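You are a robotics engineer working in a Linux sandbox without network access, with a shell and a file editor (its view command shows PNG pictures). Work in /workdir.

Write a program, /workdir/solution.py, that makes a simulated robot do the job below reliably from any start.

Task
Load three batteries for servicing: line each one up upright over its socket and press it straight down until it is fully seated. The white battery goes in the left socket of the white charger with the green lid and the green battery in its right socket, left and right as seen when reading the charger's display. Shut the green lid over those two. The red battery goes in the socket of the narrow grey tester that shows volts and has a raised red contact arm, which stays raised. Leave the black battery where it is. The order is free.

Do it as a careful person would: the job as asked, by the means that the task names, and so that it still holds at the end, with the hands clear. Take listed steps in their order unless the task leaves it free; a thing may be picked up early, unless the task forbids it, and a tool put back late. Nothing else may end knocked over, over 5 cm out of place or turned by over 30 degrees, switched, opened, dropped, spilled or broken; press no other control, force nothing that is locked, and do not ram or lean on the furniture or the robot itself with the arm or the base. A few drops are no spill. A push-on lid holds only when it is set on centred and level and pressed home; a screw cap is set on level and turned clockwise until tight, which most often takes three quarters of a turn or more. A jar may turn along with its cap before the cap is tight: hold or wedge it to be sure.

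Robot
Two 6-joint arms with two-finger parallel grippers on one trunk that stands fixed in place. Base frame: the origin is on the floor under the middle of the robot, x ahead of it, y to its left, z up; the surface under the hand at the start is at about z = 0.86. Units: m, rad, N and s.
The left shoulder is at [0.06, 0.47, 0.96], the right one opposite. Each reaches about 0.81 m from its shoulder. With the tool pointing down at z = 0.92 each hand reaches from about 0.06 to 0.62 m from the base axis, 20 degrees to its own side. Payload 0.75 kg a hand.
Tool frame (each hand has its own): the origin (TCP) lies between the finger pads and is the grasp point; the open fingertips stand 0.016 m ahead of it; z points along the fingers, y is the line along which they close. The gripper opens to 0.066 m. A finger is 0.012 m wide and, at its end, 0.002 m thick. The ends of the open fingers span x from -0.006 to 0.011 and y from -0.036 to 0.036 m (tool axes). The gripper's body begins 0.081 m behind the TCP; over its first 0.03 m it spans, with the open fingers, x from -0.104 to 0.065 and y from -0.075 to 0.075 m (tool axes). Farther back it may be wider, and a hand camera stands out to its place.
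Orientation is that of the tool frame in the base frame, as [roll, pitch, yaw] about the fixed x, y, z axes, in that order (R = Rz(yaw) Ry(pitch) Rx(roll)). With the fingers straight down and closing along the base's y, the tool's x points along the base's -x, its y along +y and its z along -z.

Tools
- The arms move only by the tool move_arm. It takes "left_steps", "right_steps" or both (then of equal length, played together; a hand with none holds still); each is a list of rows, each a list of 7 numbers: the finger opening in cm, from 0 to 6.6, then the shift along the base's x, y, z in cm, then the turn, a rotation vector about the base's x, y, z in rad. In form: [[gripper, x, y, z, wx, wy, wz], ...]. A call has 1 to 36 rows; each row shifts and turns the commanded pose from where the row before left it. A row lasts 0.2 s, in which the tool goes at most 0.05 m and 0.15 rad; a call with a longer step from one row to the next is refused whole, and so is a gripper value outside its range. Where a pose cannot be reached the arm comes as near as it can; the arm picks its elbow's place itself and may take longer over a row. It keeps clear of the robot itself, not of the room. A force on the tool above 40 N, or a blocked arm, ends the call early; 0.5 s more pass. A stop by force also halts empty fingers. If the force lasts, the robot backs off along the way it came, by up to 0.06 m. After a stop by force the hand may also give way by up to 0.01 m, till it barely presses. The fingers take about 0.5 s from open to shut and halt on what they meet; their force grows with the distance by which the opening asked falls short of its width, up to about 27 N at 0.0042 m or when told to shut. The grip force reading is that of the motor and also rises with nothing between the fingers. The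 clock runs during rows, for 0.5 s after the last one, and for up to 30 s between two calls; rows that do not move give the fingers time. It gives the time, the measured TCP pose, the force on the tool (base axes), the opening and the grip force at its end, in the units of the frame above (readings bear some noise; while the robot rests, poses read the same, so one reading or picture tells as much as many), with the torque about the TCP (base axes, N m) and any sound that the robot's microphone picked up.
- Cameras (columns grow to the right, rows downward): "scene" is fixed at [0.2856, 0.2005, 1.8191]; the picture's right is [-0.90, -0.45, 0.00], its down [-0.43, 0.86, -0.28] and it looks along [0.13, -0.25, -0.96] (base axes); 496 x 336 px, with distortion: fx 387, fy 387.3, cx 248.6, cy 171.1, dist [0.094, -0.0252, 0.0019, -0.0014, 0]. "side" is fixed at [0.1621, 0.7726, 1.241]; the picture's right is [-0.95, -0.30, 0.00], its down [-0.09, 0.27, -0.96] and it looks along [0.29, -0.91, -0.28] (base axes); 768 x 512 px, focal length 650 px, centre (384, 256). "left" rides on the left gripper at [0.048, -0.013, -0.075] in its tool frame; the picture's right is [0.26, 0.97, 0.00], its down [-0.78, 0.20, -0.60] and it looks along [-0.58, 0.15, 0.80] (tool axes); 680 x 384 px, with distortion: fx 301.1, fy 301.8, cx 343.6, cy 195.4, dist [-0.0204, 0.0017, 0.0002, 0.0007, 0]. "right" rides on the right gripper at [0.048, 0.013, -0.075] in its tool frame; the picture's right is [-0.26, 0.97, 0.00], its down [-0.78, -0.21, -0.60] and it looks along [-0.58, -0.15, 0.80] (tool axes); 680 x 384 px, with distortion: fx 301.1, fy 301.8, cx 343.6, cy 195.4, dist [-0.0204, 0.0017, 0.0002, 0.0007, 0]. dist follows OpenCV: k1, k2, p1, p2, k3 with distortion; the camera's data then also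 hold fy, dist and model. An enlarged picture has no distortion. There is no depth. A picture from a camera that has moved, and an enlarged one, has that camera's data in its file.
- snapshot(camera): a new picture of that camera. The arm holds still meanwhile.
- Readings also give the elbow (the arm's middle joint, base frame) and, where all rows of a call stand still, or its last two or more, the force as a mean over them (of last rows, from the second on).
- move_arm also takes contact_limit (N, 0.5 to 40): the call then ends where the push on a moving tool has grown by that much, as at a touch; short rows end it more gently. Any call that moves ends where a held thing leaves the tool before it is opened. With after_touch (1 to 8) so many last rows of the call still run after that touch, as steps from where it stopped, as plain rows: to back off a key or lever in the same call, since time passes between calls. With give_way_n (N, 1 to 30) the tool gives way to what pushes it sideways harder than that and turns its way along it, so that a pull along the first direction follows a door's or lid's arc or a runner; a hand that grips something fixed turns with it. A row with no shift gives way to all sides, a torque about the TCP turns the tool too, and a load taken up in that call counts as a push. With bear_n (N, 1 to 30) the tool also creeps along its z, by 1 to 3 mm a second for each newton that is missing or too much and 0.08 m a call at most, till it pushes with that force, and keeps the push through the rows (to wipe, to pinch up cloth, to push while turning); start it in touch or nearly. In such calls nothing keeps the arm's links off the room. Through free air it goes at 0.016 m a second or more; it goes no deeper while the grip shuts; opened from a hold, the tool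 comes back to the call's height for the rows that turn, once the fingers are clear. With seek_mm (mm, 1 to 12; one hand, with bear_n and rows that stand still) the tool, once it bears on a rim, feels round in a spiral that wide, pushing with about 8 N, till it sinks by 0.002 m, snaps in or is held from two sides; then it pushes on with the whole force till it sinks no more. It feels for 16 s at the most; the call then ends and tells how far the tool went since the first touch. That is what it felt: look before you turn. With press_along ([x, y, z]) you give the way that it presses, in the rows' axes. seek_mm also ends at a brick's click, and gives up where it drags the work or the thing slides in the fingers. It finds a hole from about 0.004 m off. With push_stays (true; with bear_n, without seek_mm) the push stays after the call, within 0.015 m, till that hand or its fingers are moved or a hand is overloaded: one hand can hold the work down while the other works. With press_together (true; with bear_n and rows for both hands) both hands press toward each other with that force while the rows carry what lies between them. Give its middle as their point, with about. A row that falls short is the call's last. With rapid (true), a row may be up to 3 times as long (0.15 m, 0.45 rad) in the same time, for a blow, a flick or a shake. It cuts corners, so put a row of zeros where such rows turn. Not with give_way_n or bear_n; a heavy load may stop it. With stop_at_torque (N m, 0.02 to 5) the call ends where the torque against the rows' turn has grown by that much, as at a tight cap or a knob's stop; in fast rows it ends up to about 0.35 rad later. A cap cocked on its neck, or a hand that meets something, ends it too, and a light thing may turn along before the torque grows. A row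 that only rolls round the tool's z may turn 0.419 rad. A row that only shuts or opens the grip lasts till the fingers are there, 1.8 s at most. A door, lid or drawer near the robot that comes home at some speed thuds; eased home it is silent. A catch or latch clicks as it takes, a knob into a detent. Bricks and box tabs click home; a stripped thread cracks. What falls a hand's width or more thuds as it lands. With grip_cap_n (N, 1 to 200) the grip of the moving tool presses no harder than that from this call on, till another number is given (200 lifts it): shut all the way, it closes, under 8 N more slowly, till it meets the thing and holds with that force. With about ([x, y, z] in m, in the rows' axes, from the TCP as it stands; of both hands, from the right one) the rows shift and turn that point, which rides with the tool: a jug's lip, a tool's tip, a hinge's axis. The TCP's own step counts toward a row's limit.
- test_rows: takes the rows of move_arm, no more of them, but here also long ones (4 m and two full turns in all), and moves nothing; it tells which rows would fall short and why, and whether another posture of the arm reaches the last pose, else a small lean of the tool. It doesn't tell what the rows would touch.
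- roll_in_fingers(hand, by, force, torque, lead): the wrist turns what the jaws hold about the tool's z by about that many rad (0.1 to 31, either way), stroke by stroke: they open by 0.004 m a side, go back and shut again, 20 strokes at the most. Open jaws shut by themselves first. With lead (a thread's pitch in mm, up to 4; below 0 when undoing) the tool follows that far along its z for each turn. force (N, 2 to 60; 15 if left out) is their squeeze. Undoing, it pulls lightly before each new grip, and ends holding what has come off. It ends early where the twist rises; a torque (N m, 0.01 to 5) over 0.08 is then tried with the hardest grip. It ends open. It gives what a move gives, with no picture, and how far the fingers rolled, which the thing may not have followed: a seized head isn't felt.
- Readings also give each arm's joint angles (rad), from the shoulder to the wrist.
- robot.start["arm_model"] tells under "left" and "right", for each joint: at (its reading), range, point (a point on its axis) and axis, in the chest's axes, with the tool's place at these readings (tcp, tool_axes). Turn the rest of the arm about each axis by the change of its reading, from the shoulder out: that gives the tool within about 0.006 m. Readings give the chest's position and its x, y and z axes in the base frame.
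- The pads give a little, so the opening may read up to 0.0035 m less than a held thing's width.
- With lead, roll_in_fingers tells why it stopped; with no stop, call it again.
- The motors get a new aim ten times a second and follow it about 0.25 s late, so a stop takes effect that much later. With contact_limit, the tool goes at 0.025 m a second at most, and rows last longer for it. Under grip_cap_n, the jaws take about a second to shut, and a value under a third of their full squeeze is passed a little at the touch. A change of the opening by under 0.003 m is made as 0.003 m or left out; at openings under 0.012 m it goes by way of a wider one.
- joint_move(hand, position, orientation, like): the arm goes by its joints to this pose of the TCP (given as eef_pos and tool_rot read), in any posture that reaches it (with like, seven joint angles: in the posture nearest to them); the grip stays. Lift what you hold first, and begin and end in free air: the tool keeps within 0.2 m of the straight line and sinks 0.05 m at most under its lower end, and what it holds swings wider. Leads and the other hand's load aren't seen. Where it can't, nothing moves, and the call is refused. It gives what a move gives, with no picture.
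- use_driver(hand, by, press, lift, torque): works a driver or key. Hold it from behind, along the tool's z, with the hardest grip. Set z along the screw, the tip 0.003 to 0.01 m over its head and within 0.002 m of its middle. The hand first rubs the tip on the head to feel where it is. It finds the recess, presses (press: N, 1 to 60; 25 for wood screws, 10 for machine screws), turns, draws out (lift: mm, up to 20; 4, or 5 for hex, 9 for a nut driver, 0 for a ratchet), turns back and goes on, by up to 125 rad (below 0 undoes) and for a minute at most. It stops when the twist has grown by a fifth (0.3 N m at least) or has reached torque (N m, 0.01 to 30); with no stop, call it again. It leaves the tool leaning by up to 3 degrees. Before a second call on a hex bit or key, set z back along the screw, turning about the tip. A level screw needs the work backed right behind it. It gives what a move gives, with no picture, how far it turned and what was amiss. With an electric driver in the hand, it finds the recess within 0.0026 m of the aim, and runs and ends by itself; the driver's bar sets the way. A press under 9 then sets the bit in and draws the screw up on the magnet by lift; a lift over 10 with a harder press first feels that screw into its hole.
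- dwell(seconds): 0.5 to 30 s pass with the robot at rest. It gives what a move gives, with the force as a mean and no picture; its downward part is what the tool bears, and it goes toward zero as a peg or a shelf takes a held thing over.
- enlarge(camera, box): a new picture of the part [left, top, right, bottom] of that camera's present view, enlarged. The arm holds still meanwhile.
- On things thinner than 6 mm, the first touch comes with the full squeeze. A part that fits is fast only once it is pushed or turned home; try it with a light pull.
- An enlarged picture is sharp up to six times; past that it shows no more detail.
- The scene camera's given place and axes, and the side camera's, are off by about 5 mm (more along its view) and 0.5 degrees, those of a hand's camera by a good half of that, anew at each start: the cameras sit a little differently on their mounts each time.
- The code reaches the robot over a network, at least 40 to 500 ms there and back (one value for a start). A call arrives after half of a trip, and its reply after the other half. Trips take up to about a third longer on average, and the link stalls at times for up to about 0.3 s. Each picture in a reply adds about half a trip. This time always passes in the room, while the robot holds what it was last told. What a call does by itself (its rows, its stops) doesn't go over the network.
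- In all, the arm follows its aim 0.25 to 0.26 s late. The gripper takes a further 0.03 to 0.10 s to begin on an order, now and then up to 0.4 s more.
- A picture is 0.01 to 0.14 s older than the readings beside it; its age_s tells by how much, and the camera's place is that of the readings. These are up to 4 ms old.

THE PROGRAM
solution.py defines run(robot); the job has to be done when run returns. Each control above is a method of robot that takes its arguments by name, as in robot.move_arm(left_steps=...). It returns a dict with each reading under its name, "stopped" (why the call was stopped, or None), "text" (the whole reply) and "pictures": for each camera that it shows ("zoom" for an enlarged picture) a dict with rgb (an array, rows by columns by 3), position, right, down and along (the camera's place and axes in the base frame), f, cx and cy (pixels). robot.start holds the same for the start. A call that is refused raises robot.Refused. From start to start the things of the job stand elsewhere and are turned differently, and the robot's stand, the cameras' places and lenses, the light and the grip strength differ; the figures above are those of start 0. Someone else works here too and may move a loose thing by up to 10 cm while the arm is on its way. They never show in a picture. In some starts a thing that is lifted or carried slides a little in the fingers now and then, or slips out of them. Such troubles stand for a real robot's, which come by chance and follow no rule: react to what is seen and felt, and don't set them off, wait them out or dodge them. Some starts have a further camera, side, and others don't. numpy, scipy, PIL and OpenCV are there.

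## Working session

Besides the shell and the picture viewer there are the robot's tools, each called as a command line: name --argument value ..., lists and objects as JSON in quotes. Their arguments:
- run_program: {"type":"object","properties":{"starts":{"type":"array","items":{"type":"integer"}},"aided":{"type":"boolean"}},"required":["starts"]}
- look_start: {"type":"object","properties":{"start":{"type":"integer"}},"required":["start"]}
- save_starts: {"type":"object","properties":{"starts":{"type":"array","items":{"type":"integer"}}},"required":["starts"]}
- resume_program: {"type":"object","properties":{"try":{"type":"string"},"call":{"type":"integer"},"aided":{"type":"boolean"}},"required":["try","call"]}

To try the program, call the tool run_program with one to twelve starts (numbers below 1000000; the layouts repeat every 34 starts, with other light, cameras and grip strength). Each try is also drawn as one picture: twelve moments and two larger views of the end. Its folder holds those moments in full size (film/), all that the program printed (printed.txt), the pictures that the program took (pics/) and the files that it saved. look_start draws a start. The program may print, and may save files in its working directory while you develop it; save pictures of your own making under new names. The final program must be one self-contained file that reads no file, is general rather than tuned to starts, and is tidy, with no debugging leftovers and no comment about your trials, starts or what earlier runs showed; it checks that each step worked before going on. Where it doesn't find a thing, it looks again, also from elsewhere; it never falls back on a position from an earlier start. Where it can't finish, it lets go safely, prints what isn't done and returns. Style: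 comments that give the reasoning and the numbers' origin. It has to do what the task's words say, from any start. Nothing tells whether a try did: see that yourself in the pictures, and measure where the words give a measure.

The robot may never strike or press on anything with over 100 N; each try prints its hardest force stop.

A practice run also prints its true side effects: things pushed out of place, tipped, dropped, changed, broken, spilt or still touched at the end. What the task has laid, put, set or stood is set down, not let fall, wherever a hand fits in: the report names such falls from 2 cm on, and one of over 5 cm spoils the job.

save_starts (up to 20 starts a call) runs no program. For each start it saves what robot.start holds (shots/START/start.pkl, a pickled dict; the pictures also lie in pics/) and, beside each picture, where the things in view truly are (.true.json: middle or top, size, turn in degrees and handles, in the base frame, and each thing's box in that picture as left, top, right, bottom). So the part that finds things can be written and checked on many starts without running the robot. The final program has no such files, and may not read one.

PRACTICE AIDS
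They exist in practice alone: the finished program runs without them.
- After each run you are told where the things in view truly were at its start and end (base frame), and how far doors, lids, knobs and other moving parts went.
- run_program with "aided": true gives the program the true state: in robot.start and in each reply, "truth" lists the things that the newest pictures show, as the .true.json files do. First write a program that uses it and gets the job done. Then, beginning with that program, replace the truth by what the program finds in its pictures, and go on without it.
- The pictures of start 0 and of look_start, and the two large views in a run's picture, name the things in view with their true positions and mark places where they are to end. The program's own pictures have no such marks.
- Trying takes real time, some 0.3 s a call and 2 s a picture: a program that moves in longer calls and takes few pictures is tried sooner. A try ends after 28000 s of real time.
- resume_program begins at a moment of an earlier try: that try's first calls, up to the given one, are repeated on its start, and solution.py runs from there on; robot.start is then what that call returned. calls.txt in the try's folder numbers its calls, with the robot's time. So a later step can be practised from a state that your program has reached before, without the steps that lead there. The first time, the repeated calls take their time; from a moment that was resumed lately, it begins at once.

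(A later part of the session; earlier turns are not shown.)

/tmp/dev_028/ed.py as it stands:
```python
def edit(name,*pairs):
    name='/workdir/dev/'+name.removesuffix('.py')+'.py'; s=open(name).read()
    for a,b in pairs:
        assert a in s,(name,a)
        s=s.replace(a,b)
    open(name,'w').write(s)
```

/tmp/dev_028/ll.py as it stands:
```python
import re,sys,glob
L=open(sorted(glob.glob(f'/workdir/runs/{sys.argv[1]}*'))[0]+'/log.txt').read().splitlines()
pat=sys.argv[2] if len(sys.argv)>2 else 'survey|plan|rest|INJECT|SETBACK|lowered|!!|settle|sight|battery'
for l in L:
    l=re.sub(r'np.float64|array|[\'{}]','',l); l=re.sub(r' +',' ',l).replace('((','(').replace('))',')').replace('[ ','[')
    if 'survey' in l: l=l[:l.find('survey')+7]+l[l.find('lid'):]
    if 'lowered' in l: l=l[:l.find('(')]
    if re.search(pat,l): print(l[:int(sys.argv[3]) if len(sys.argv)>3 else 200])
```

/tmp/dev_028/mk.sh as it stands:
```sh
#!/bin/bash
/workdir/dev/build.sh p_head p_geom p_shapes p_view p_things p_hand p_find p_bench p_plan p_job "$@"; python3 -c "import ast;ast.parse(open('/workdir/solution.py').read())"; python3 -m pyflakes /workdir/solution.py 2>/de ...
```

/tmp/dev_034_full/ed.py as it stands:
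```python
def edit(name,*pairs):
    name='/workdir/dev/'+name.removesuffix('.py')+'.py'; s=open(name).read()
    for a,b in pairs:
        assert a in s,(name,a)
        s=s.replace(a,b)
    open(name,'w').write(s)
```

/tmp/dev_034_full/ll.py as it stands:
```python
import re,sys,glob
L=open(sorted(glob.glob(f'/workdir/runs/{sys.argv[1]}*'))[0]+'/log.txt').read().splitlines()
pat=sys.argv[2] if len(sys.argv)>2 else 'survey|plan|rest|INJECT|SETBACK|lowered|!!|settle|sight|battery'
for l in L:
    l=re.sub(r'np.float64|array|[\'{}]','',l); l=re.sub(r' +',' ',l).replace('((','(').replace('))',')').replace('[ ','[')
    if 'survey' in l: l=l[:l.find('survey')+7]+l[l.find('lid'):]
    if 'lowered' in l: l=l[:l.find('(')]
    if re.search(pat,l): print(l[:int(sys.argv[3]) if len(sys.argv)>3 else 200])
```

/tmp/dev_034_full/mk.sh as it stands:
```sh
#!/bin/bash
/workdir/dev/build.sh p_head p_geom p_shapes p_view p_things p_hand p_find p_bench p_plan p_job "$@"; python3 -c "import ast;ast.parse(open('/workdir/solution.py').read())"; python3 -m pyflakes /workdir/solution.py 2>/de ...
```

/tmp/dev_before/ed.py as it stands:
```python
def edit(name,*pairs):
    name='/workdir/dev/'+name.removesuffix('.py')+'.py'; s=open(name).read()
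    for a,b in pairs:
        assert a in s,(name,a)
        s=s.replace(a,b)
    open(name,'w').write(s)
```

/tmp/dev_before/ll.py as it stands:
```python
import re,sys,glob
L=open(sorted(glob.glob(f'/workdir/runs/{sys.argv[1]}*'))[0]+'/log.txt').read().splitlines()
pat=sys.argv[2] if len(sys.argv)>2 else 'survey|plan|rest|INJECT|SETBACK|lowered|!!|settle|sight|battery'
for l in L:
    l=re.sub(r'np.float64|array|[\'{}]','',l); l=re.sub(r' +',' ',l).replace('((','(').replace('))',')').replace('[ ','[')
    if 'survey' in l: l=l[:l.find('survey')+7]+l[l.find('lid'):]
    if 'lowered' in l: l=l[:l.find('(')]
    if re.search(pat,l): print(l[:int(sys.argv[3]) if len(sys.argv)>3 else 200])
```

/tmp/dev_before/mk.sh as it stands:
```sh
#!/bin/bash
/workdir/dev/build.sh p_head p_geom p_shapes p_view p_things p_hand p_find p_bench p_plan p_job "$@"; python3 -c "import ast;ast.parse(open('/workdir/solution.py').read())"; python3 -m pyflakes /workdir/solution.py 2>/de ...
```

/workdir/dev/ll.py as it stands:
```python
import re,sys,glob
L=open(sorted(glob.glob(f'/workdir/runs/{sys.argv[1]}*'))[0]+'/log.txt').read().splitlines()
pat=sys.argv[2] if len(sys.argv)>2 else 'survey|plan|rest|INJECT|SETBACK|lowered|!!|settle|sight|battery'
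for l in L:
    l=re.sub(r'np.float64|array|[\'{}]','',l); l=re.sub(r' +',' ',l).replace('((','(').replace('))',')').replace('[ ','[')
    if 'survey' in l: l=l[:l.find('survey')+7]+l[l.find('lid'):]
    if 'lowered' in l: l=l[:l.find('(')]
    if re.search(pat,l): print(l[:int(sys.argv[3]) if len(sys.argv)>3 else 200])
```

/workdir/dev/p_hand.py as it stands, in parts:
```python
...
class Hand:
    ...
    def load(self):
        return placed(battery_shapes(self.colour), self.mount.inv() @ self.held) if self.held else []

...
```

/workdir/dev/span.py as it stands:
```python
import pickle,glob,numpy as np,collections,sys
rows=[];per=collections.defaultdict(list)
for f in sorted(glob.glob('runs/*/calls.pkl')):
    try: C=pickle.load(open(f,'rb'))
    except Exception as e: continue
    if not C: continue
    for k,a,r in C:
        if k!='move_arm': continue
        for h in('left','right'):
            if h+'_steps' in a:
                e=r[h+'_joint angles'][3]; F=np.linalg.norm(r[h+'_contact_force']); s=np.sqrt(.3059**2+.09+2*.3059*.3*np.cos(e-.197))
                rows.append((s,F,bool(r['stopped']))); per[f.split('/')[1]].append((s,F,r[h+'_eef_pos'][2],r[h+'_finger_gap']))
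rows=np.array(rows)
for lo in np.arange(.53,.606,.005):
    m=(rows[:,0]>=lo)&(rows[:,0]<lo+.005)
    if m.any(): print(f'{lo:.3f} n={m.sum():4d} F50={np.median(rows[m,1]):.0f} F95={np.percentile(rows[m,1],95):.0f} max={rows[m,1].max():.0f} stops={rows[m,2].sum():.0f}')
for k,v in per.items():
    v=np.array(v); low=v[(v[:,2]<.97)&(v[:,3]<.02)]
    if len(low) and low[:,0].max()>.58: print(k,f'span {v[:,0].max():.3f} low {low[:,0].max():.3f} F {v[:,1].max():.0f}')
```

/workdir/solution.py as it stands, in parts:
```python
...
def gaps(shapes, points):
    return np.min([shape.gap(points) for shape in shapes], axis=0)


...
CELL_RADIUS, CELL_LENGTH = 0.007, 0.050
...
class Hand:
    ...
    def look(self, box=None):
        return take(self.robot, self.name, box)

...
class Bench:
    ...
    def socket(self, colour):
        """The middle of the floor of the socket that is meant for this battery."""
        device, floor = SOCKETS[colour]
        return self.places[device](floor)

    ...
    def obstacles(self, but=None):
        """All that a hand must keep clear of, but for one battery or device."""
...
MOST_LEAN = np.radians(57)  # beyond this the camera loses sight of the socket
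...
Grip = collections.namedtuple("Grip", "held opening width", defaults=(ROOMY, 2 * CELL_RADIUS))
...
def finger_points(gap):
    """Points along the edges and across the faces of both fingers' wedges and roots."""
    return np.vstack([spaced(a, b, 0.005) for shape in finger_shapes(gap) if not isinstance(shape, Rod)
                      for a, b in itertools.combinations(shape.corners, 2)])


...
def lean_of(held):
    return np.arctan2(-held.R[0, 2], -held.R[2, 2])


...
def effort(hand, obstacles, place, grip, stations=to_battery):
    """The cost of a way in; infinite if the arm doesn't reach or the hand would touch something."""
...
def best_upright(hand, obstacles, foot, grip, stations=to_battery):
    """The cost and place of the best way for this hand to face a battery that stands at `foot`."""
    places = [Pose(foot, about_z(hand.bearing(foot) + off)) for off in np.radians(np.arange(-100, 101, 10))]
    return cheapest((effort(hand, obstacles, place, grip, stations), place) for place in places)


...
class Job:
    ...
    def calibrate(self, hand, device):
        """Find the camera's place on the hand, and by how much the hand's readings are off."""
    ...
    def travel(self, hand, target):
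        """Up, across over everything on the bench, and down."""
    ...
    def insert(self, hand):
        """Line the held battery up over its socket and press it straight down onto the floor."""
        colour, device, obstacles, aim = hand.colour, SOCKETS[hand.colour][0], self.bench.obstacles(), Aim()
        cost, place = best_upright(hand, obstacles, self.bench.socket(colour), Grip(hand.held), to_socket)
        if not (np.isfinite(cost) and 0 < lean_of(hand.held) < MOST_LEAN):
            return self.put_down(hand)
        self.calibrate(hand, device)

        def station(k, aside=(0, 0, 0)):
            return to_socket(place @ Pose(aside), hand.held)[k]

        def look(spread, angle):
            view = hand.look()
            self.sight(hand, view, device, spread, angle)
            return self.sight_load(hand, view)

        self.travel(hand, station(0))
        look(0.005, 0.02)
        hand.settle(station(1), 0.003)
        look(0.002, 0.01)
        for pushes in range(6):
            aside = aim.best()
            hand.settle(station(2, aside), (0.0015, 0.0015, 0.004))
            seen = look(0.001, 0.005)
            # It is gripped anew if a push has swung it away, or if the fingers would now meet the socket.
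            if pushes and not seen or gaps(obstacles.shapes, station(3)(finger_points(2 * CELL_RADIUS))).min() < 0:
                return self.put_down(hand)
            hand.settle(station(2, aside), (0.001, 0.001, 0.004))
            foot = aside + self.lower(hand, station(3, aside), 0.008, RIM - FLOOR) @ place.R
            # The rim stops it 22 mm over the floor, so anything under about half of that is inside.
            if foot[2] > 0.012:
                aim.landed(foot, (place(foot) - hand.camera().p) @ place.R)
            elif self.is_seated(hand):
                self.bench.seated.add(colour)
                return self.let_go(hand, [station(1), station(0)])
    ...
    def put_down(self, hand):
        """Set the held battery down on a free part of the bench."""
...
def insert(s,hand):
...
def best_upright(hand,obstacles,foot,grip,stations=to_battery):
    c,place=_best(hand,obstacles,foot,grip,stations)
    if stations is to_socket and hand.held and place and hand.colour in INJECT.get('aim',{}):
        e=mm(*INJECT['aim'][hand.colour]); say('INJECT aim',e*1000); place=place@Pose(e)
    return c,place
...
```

```bash
cd /workdir; dev/mk.sh; sed "s#runs/\*/calls#runs/037*/calls#; s/low\[:,0\].max()>.58:/low[:,0].max()>.5:/" dev/span.py > /tmp/span2.py; python3 /tmp/span2.py; for s in 34028 68054 102068 136107 170152 204180; do echo == $s; python3 dev/ll.py 037_start$s 'plan|landed|SETBACK|seated|settle' 170; done; python3 dev/ll.py 037_start204180 'survey' 330 | head -4
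```

```text
0.530 n=  39 F50=12 F95=27 max=28 stops=0
0.535 n=  37 F50=20 F95=27 max=29 stops=0
0.540 n=  39 F50=12 F95=28 max=30 stops=0
0.545 n=  61 F50=14 F95=28 max=30 stops=0
0.550 n=  62 F50=19 F95=28 max=32 stops=0
0.555 n=  62 F50=16 F95=30 max=33 stops=0
0.560 n= 104 F50=12 F95=29 max=33 stops=0
0.565 n=  91 F50=11 F95=30 max=34 stops=0
0.570 n=  83 F50=12 F95=32 max=37 stops=0
0.575 n=  47 F50=19 F95=35 max=37 stops=0
0.580 n=   6 F50=31 F95=34 max=34 stops=0
0.585 n=   1 F50=35 F95=35 max=35 stops=0
0.595 n=  13 F50=34 F95=38 max=39 stops=0
0.600 n=   2 F50=21 F95=33 max=34 stops=0
0.605 n=   5 F50=10 F95=19 max=20 stops=0
037_start102068 span 0.581 low 0.573 F 37
037_start136107 span 0.581 low 0.576 F 33
037_start170152 span 0.582 low 0.581 F 32
037_start204180 span 0.579 low 0.579 F 30
037_start34028 span 0.606 low 0.606 F 39
037_start68054 span 0.571 low 0.567 F 32
== 34028
[7] plan white right lean 45 heading 17 open 0.036 at 38 
[9] plan white right lean 45 heading 17 open 0.036 at 38 
[92] seated True 0.65/28 est mid-sock [-1.6 -0.8 24.6] lean [0.9 0.4] err [-0.6 -0.8 -0.4] tilt 3
[102] plan green right lean 40 heading 16 open 0.036 at 38 
[140] seated True 0.80/27 est mid-sock [1.2 0.2 24.7] lean [-0.2 -0.2] err [1.2 0.2 -0.3] tilt 1
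[151] plan red left lean 25 heading 34 open 0.036 at 37 
[153] plan red left lean 25 heading 34 open 0.036 at 37 
[194] seated True 0.92/28 est mid-sock [-1.9 1.7 26. ] lean [0.5 -0.4] err [0.1 -0.3 -1. ] tilt 1
== 68054
[9] plan white right lean 45 heading 24 open 0.036 at 38 
[12] plan white right lean 45 heading 24 open 0.036 at 38 
[110] seated True 0.77/28 est mid-sock [-4.1 -3.5 25.3] lean [1.4 0.8] err [-2.1 -1.5 0.3] tilt 0
[122] plan green right lean 40 heading -22 open 0.036 at 38 
[167] seated True 0.77/28 est mid-sock [-2.5 -2.5 24.8] lean [0.9 0.6] err [-0.5 -0.5 -0.2] tilt 0
[178] plan red left lean 15 heading -23 open 0.036 at 36 
[180] plan red left lean 15 heading -23 open 0.036 at 36 
[220] seated True 0.95/28 est mid-sock [-0.1 0.9 25. ] lean [-0.2 -0.1] err [-0.1 -0.1 -0. ] tilt 0
== 102068
[9] plan white left lean 45 heading -8 open 0.036 at 38 
[11] plan white left lean 45 heading -8 open 0.036 at 38 
[101] seated True 0.88/29 est mid-sock [0.9 -0.9 25.3] lean [-0.4 0.4] err [-2.1 -0.9 0.3] tilt 1
[113] plan green right lean 50 heading -44 open 0.036 at 39 
[115] plan green right lean 50 heading -44 open 0.036 at 39 
[160] seated True 0.84/27 est mid-sock [0.9 1.1 25.1] lean [-0.6 0.2] err [-1.1 0.1 0.1] tilt 1
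[171] plan red left lean 15 heading -13 open 0.036 at 36 
[209] seated True 0.92/30 est mid-sock [-1.6 0.8 24. ] lean [0.2 -0.1] err [0.4 -0.2 -1. ] tilt 1
== 136107
[15] plan white left lean 45 heading -9 open 0.036 at 38 
[17] plan white left lean 45 heading -9 open 0.036 at 38 
[31] settle False 6 d=[0.1 0.3 -2.5] r=[0. 0. 0.2]
[117] seated True 0.84/27 est mid-sock [0.3 0.3 25.1] lean [0.5 -0.2] err [0.3 0.3 0.1] tilt 1
[137] plan green right lean 45 heading 142 open 0.036 at 38 
[139] plan green right lean 40 heading 52 open 0.036 at 38 
[182] seated True 0.81/29 est mid-sock [-0.5 0.1 25. ] lean [0.1 -0. ] err [0.5 0.1 0. ] tilt 0
[201] plan red left lean 15 heading -47 open 0.036 at 36 
[239] seated True 0.95/28 est mid-sock [0.7 -0.9 25.2] lean [-0.4 0.4] err [-0.3 0.1 0.2] tilt 1
== 170152
[9] plan white left lean 45 heading -33 open 0.036 at 38 
[11] plan white left lean 45 heading -73 open 0.036 at 38 
[98] seated True 0.84/27 est mid-sock [-1.2 0.6 25.2] lean [0.6 -0.4] err [-0.2 -0.4 0.2] tilt 1
[108] plan green right lean 40 heading 62 open 0.036 at 38 
[110] plan green right lean 45 heading 62 open 0.036 at 38 
[152] seated True 0.91/27 est mid-sock [1.6 0.8 25. ] lean [-0.5 -0.1] err [0.6 -0.2 0. ] tilt 1
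[163] plan red left lean 15 heading -47 open 0.036 at 36 
[201] seated True 0.93/27 est mid-sock [-0.2 0.1 24.6] lean [0.1 -0.1] err [0.8 0.1 -0.4] tilt 1
== 204180
[15] plan white right lean 45 heading -65 open 0.036 at 38 
[17] plan white right lean 45 heading -65 open 0.036 at 38 
[20] sight_battery SETBACK what was taken for the white battery is of another colour 0.82/60
[36] plan green right lean 40 heading -65 open 0.036 at 38 
[38] plan green right lean 40 heading -65 open 0.036 at 38 
[79] seated True 0.80/27 est mid-sock [-0.9 0. 25.3] lean [0.6 0. ] err [1.1 0. 0.3] tilt 1
[98] plan red left lean 15 heading -26 open 0.036 at 36 
[100] plan red left lean 15 heading -26 open 0.036 at 36 
[138] seated True 0.95/30 est mid-sock [1.3 0.1 24.8] lean [-0.3 0.2] err [0.3 0.1 -0.2] tilt 0
[157] plan white right lean 45 heading -24 open 0.036 at 38 
[238] plan white right lean 45 heading 14 open 0.036 at 38 
[241] plan white right lean 45 heading 14 open 0.036 at 38 
[291] seated True 0.91/29 est mid-sock [-1.4 -0.4 24. ] lean [0.6 0.2] err [1.6 -0.4 -1. ] tilt 2
[15] survey lid 100 [] white: ([410.9, -220. ]), 0.22, ), green: ([340.2, -69.6]), 0.2, ), red: ([361.9, 249.8]), 0.6, ), black: ([358.2, -20.2]), 0.16, ) 4
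[36] survey lid 100 [] white: ([358.2, -20.3]), 0.15, ), green: ([410.9, -220. ]), 0.85, ), red: ([361.9, 249.9]), 0.59, ), black: ([340.2, -69.6]), 0.2, ) 4
[98] survey lid 100 [green] white: ([340.2, -69.6]), 0.2, ), red: ([361.9, 249.9]), 0.59, ), black: ([358.1, -20.2]), 0.15, ) 3
[157] survey lid 100 [green, red] white: ([358.1, -20.2]), 0.14, ), black: ([340.2, -69.6]), 0.21, ) 2
```

```bash
cd /workdir; python3 - <<'E'
import pickle,numpy as np
C=pickle.load(open('runs/037_start34028/calls.pkl','rb'))
for n,(k,a,r) in enumerate(C,1):
    if k=='move_arm' and 'right_steps' in a and 20<n<100:
        e=r['right_joint angles'][3]; s=np.sqrt(.3059**2+.09+2*.3059*.3*np.cos(e-.197)); rows=np.array(a['right_steps'])
        print(n,len(rows),(rows[:,1:4].sum(0)*10).round(0),f'{s:.3f}',r['right_eef_pos'],np.degrees(r['right_tool_rot']).round(0),r['right_contact_force'],[x for x in r if 'reach' in x])
E
python3 dev/ll.py 037_start34028 'sight|load|INJ|lowered|!!' 200 | head -32
```

```text
23 2 [ 0.  0. 11.] 0.502 [0.4702, -0.0346, 0.9692] [-179.   45. -160.] [0.4, -2.5, -10.0] []
24 6 [ 90. -51.   2.] 0.525 [0.5575, -0.085, 0.9958] [ 179.   46. -163.] [-16.2, -13.9, -2.2] []
25 4 [  2.  -0. -24.] 0.524 [0.562, -0.083, 0.9778] [ 180.   46. -162.] [-1.7, -1.2, 4.4] []
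26 2 [-2. -2. -6.] 0.524 [0.561, -0.0852, 0.972] [-179.   45. -161.] [2.7, 1.8, 5.2] []
29 6 [33.  9. -5.] 0.548 [0.5895, -0.0784, 0.9593] [-179.   44. -162.] [-19.3, -17.3, -2.2] []
30 3 [4. 2. 7.] 0.552 [0.5948, -0.0772, 0.9652] [-179.   45. -162.] [-19.0, -18.5, -2.0] []
33 4 [23.  8. -3.] 0.571 [0.6167, -0.0687, 0.962] [-179.   45. -162.] [-12.7, -9.4, 0.9] []
36 2 [ 0. -1. -3.] 0.573 [0.6179, -0.0695, 0.9591] [-179.   45. -162.] [-11.6, -9.3, 0.8] []
37 2 [-1. -0. -3.] 0.572 [0.6182, -0.0691, 0.9569] [-179.   45. -162.] [7.3, 6.8, 5.0] []
38 2 [-1. -0. -3.] 0.570 [0.6178, -0.0697, 0.951] [-179.   45. -162.] [10.2, 9.3, 3.9] []
39 2 [-1.  0. -3.] 0.569 [0.6173, -0.0702, 0.9477] [-179.   45. -162.] [10.6, 8.7, 3.7] []
40 2 [-0.  1. -3.] 0.568 [0.6175, -0.0701, 0.9462] [-179.   45. -162.] [9.0, 7.8, 5.0] []
41 2 [-1.  1. -3.] 0.568 [0.616, -0.0691, 0.9445] [-178.   45. -161.] [8.3, 7.0, 3.8] []
42 2 [ 1. -0. -3.] 0.567 [0.6157, -0.068, 0.9432] [-179.   45. -161.] [6.6, 7.4, 5.3] []
43 2 [ 1. -1. -3.] 0.567 [0.6168, -0.0694, 0.9434] [-179.   45. -162.] [0.5, -0.2, 5.2] []
44 2 [-0. -0. -3.] 0.567 [0.6165, -0.0699, 0.9404] [-179.   45. -162.] [2.3, 2.5, 5.0] []
45 2 [ 0.  0. -3.] 0.567 [0.6156, -0.0697, 0.9331] [-179.   44. -162.] [-19.0, -16.6, -1.6] []
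46 2 [ 1.  0. -3.] 0.566 [0.6174, -0.0688, 0.932] [-179.   45. -162.] [-5.3, -4.1, 2.9] []
47 2 [-1. -1. -3.] 0.565 [0.6188, -0.0683, 0.9317] [-179.   46. -162.] [13.3, 13.0, 7.8] []
48 2 [-2. -1. -3.] 0.565 [0.6176, -0.0684, 0.9314] [-179.   46. -161.] [-3.9, -2.6, 3.9] []
49 2 [-1. -1. -3.] 0.565 [0.6171, -0.0694, 0.9311] [-179.   45. -162.] [5.6, 4.0, 5.6] []
50 2 [-0. -0. -3.] 0.564 [0.6171, -0.0692, 0.9308] [-179.   46. -162.] [7.4, 8.5, 9.3] []
51 2 [ 0. -0. 13.] 0.565 [0.6145, -0.0707, 0.9312] [-178.   44. -161.] [-9.3, -7.3, -0.8] []
52 5 [ 0. -0. 31.] 0.572 [0.6131, -0.0726, 0.9467] [-178.   43. -161.] [-14.0, -11.9, -6.6] []
53 3 [ 2.  2. 15.] 0.574 [0.6163, -0.0722, 0.9554] [-178.   44. -161.] [-5.1, -5.1, -4.0] []
54 2 [-1.  1.  6.] 0.574 [0.6174, -0.0701, 0.957] [-178.   44. -161.] [22.1, 20.1, 0.4] []
55 2 [-3. -1.  5.] 0.573 [0.6155, -0.0705, 0.9592] [-178.   44. -161.] [25.4, 20.9, -0.1] []
56 4 [-9. -8. 31.] 0.572 [0.6076, -0.0766, 0.9926] [-178.   45. -161.] [23.6, 21.0, 0.7] []
57 18 [-496. -124.  122.] 0.468 [0.1107, -0.1976, 1.1416] [ 179.    2. -105.] [2.5, 8.5, 1.6] []
63 19 [361.  49. -74.] 0.552 [0.4666, -0.1532, 1.0692] [-180.   16. -156.] [-14.4, -11.3, -9.1] []
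65 10 [ 88.  65. -97.] 0.518 [0.5575, -0.0899, 0.9763] [-179.   46. -162.] [3.9, 2.0, 6.6] []
68 10 [38. 13. -7.] 0.584 [0.5925, -0.0757, 0.9619] [-180.   34. -162.] [-25.8, -21.9, -6.4] []
69 2 [ 3. -1.  7.] 0.586 [0.5957, -0.0763, 0.9688] [ 180.   34. -163.] [-26.6, -21.2, -6.6] []
72 4 [23.  7. -5.] 0.606 [0.6176, -0.0695, 0.9634] [-180.   34. -162.] [-10.4, -8.0, 1.0] []
75 2 [1. 1. 0.] 0.606 [0.6185, -0.0693, 0.9637] [-180.   34. -162.] [-2.5, -1.2, 3.9] []
76 2 [ 0.  1. -3.] 0.606 [0.6189, -0.0688, 0.9627] [-180.   34. -162.] [-5.6, -3.2, 2.9] []
77 2 [-0.  0. -3.] 0.605 [0.6191, -0.0687, 0.9531] [-180.   34. -162.] [7.3, 6.1, 3.1] []
78 2 [-1. -0. -3.] 0.602 [0.619, -0.0685, 0.9332] [-180.   33. -162.] [26.4, 21.8, 2.3] []
79 2 [-1. -1. -3.] 0.598 [0.6182, -0.0692, 0.9333] [ 180.   34. -162.] [30.0, 24.1, 5.6] []
80 2 [-0.  0. -3.] 0.597 [0.6179, -0.0694, 0.9332] [ 180.   34. -162.] [28.5, 23.6, 4.9] []
81 2 [ 0.  0. -3.] 0.596 [0.617, -0.0701, 0.9333] [ 180.   34. -162.] [-10.2, -8.9, -3.9] []
82 2 [ 1.  1. -3.] 0.597 [0.6172, -0.0694, 0.9392] [ 180.   35. -162.] [-26.7, -21.2, -3.9] []
83 2 [ 1.  0. -3.] 0.598 [0.6179, -0.0694, 0.9388] [ 180.   34. -163.] [-28.1, -23.7, -6.2] []
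84 2 [ 0.  0. -3.] 0.600 [0.6181, -0.068, 0.9364] [ 180.   34. -162.] [-9.3, -8.5, 0.4] []
85 2 [-0. -1. -3.] 0.599 [0.6193, -0.0681, 0.9326] [ 180.   34. -162.] [11.8, 9.8, 6.3] []
86 2 [-1. -1. -3.] 0.598 [0.6192, -0.068, 0.9326] [-180.   35. -162.] [24.1, 20.4, 12.0] []
87 2 [-1. -1. -3.] 0.596 [0.6165, -0.0704, 0.9327] [-180.   34. -162.] [-24.3, -19.1, -3.2] []
88 2 [ 1.  1. -3.] 0.597 [0.6174, -0.0699, 0.9328] [ 180.   34. -162.] [-27.1, -22.3, -0.9] []
89 2 [ 1.  1. -3.] 0.597 [0.6181, -0.0691, 0.9326] [ 180.   34. -162.] [-26.4, -20.7, 1.1] []
90 2 [-0. -0. -3.] 0.597 [0.6194, -0.0682, 0.9325] [ 180.   35. -162.] [4.9, 6.4, 12.4] []
91 2 [ 0.  0. 15.] 0.600 [0.6169, -0.0697, 0.9331] [ 180.   33. -162.] [-27.5, -21.6, -4.8] []
93 4 [0. 0. 0.] 0.600 [0.6169, -0.069, 0.933] [-180.   33. -162.] [-7.0, -4.3, 1.7] []
94 4 [ 1.  0. 20.] 0.605 [0.6172, -0.0685, 0.9525] [-180.   33. -162.] [-15.7, -12.4, -2.3] []
95 8 [-59. -18.  20.] 0.557 [0.5615, -0.0873, 0.9515] [-179.   32. -162.] [24.5, 20.6, 2.5] []
96 4 [ 0.  0. 38.] 0.571 [0.5627, -0.0862, 0.9918] [-179.   32. -162.] [-6.8, -5.5, -8.4] []
97 16 [-453. -113.  123.] 0.466 [0.1107, -0.1923, 1.1383] [ 178.    3. -104.] [3.4, 14.3, 8.7] []
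[9] sight right charger 0.95/285 d=[0. -0.2 0.5] r=[-0.3 0.6 -2.5]
[22] load white 0.76/117 0.67/248 d=[-0.4 0.1 -0.2] r=[0.4 -0.2 -0.4] est mid-sock [-147.2 34. 52.5] lean [-0.5 0.4] err [-1.2 0. -0.5] tilt 1
[27] sight right charger 0.91/181 d=[0.6 0.6 -0.5] r=[-0.2 0.1 0.3]
[28] load white 0.78/117 0.70/248 d=[0.1 0.1 -0. ] r=[-0.1 0.2 0.1] est mid-sock [-56. -15.4 65. ] lean [0.1 0.1] err [0. 0.6 1. ] tilt 0
[31] sight right charger 0.85/194 d=[1. 0.3 1. ] r=[0.1 0.1 0. ]
[32] load white 0.75/117 0.68/251 d=[0.1 0.1 -0.1] r=[-0.1 -0.1 0.1] est mid-sock [-22. -7.4 58.7] lean [-0.1 -0.1] err [-0. -0.4 -0.3] tilt 1
[34] sight right charger 0.84/212 d=[0.6 -0. 0.2] r=[0. 0. 0.]
[35] load white 0.72/118 0.64/251 d=[-0.1 0. 0. ] r=[-0. -0.1 0. ] est mid-sock [-0.2 0.9 55.3] lean [-0.2 -0.1] err [-0.2 -0.1 0.3] tilt 1
[51] lowered to -0.0 
[51] INJECT stop
[64] sight right charger 0.92/141 d=[1.9 -0.1 -1.2] r=[-0.6 -0.1 -1. ]
[66] sight right charger 0.89/181 d=[-3.5 -1.4 -0.5] r=[-0.1 -0. 0.7]
[67] load white 0.69/107 0.72/266 d=[-5.7 -0.3 6.4] r=[0.2 -10.9 -0.2] est mid-sock [-53.9 -18. 68.1] lean [-11.2 -2.9] err [0.1 -0. 1.1] tilt 12
[70] sight right charger 0.86/210 d=[2.4 -0.1 1.7] r=[0. -0.2 -0.3]
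[71] load white 0.72/111 0.72/265 d=[-0. 0. -0.1] r=[0.1 -0.2 -0. ] est mid-sock [-21.3 -6.3 60.6] lean [-0.4 -0.1] err [-1.3 -0.3 -0.4] tilt 0
[73] sight right charger 0.78/208 d=[-0.2 -0.5 0.1] r=[-0.1 0.1 -0.1]
[74] load white 0.71/111 0.69/264 d=[-0. -0. 0.] r=[0. 0. -0.] est mid-sock [-1.1 -0.9 54.7] lean [0.1 0.1] err [-1.1 0.1 -0.3] tilt 0
[91] lowered to -0.3 
[114] load green 0.84/102 0.70/234 d=[-0.6 -0.1 0. ] r=[0.6 -0. -0.5] est mid-sock [-133.4 -31.3 53.9] lean [0.1 0.6] err [-0.4 1.7 -1.1] tilt 0
[117] sight right charger 0.84/160 d=[0.9 -0.2 1.3] r=[-0.1 0. -0.1]
[118] load green 0.87/102 0.72/234 d=[0.1 0.1 -0.2] r=[-0.1 0. 0.1] est mid-sock [-58.1 -12.2 67.2] lean [0.2 -0.2] err [-1.1 0.8 0.2] tilt 1
[120] sight right charger 0.73/168 d=[1.3 -0.3 -0.2] r=[0.1 0.2 -0.1]
[121] load green 0.81/103 0.66/234 d=[0.1 0.1 0. ] r=[-0.2 0.1 0.1] est mid-sock [-23.9 -4.9 59. ] lean [0.6 -0.4] err [-0.9 0.1 -0. ] tilt 0
[123] sight right charger 0.57/177 d=[0.7 0.2 0.5] r=[0. -0.1 -0. ]
[124] load green 0.75/103 0.72/234 d=[-0.1 -0. 0. ] r=[0.1 -0.1 -0.1] est mid-sock [0.3 0.2 55.4] lean [-0.2 0.2] err [-0.7 0.2 -0.6] tilt 0
[139] lowered to 0.0 
[153] sight left tester 0.84/241 d=[1.8 3.2 2.1] r=[0.7 -0.7 1.9]
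[166] load red 0.78/97 0.69/250 d=[0. -0.5 -0.2] r=[0.2 -0.3 -0.1] est mid-sock [-87.5 220.4 52.8] lean [0.1 -0.3] err [0.5 -0.6 -0.2] tilt 0
[170] sight left tester 0.83/188 d=[0.6 0.9 -1.3] r=[-0.1 -0.5 0.2]
[171] load red 0.88/97 0.75/250 d=[0.1 -0. -0.2] r=[-0. -0. 0.] est mid-sock [-54.9 19.2 69.3] lean [-0.9 0.7] err [0.1 -0.8 0.3] tilt 1
[174] sight left tester 0.87/177 d=[0.3 -0.1 1.4] r=[-0.1 0. -0. ]
[175] load red 0.86/99 0.74/251 d=[0.1 0. -0.1] r=[0.1 0. -0. ] est mid-sock [-23.3 8.7 60.8] lean [0.2 -0.1] err [-0.3 -0.3 -1.2] tilt 1
```

```bash
cd /workdir; python3 - <<'E'
import sys; sys.path.insert(0,'dev')
from ed import edit
edit('p_job',
('''        cost, place = best_upright(hand, obstacles, self.bench.socket(colour), Grip(hand.held), to_socket)
        if not (np.isfinite(cost) and 0 < lean_of(hand.held) < MOST_LEAN):
            return self.put_down(hand)
        self.calibrate(hand, device)

        def station''','''        _, place = best_upright(hand, obstacles, self.bench.socket(colour), Grip(hand.held), to_socket)

        def grip_will_do():
            cost = effort(hand, obstacles, place, Grip(hand.held), to_socket)
            return np.isfinite(cost) and 0 < lean_of(hand.held) < MOST_LEAN

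        def station'''),
('''        self.travel(hand, station(0))
        look(0.005''','''        if not grip_will_do():
            return self.put_down(hand)
        self.calibrate(hand, device)
        self.travel(hand, station(0))
        look(0.005'''),
('''            # It is gripped anew if a push has swung it away, or if the fingers would now meet the socket.
            if pushes and not seen or gaps(obstacles.shapes, station(3)(finger_points(2 * CELL_RADIUS))).min() < 0:
''','''            # It is gripped anew if a push has swung it out of sight, or if it has shifted so far that the
            # fingers would meet the socket or the arm would have to stretch out fully.
            if pushes and not seen or not grip_will_do():
'''))
E
dev/mk.sh; awk 'length>120' solution.py; cp solution.py dev/cand_038.py; md5sum solution.py; grep -n "def insert" -A48 solution.py
```

```text
bcc8148869741692a1014028b4f03567  solution.py
1502:    def insert(self, hand):
1503-        """Line the held battery up over its socket and press it straight down onto the floor."""
1504-        colour, device, obstacles, aim = hand.colour, SOCKETS[hand.colour][0], self.bench.obstacles(), Aim()
1505-        _, place = best_upright(hand, obstacles, self.bench.socket(colour), Grip(hand.held), to_socket)
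1506-
1507-        def grip_will_do():
1508-            cost = effort(hand, obstacles, place, Grip(hand.held), to_socket)
1509-            return np.isfinite(cost) and 0 < lean_of(hand.held) < MOST_LEAN
1510-
1511-        def station(k, aside=(0, 0, 0)):
1512-            return to_socket(place @ Pose(aside), hand.held)[k]
1513-
1514-        def look(spread, angle):
1515-            view = hand.look()
1516-            self.sight(hand, view, device, spread, angle)
1517-            return self.sight_load(hand, view)
1518-
1519-        if not grip_will_do():
1520-            return self.put_down(hand)
1521-        self.calibrate(hand, device)
1522-        self.travel(hand, station(0))
1523-        look(0.005, 0.02)
1524-        hand.settle(station(1), 0.003)
1525-        look(0.002, 0.01)
1526-        for pushes in range(6):
1527-            aside = aim.best()
1528-            hand.settle(station(2, aside), (0.0015, 0.0015, 0.004))
1529-            seen = look(0.001, 0.005)
1530-            # It is gripped anew if a push has swung it out of sight, or if it has shifted so far that the
1531-            # fingers would meet the socket or the arm would have to stretch out fully.
1532-            if pushes and not seen or not grip_will_do():
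1533-                return self.put_down(hand)
1534-            hand.settle(station(2, aside), (0.001, 0.001, 0.004))
1535-            foot = aside + self.lower(hand, station(3, aside), 0.008, RIM - FLOOR) @ place.R
1536-            # The rim stops it 22 mm over the floor, so anything under about half of that is inside.
1537-            if foot[2] > 0.012:
1538-                aim.landed(foot, (place(foot) - hand.camera().p) @ place.R)
1539-            elif self.is_seated(hand):
1540-                self.bench.seated.add(colour)
1541-                return self.let_go(hand, [station(1), station(0)])
1542-            hand.settle(Pose([*hand.pose().p[:2], station(2).p[2]], hand.pose().R), (0.01, 0.01, 0.004))
1543-        raise Setback(f"the {colour} battery does not go into its socket")
1544-
1545-    def put_down(self, hand):
1546-        """Set the held battery down on a free part of the bench."""
1547-        place = plan_rest(self.bench, hand)
1548-        self.travel(hand, to_battery(place, hand.held)[-1].shifted(0.03 * UP))
1549-        self.sight_load(hand, hand.look())
1550-        first, _, goal = to_battery(place, hand.held)
```

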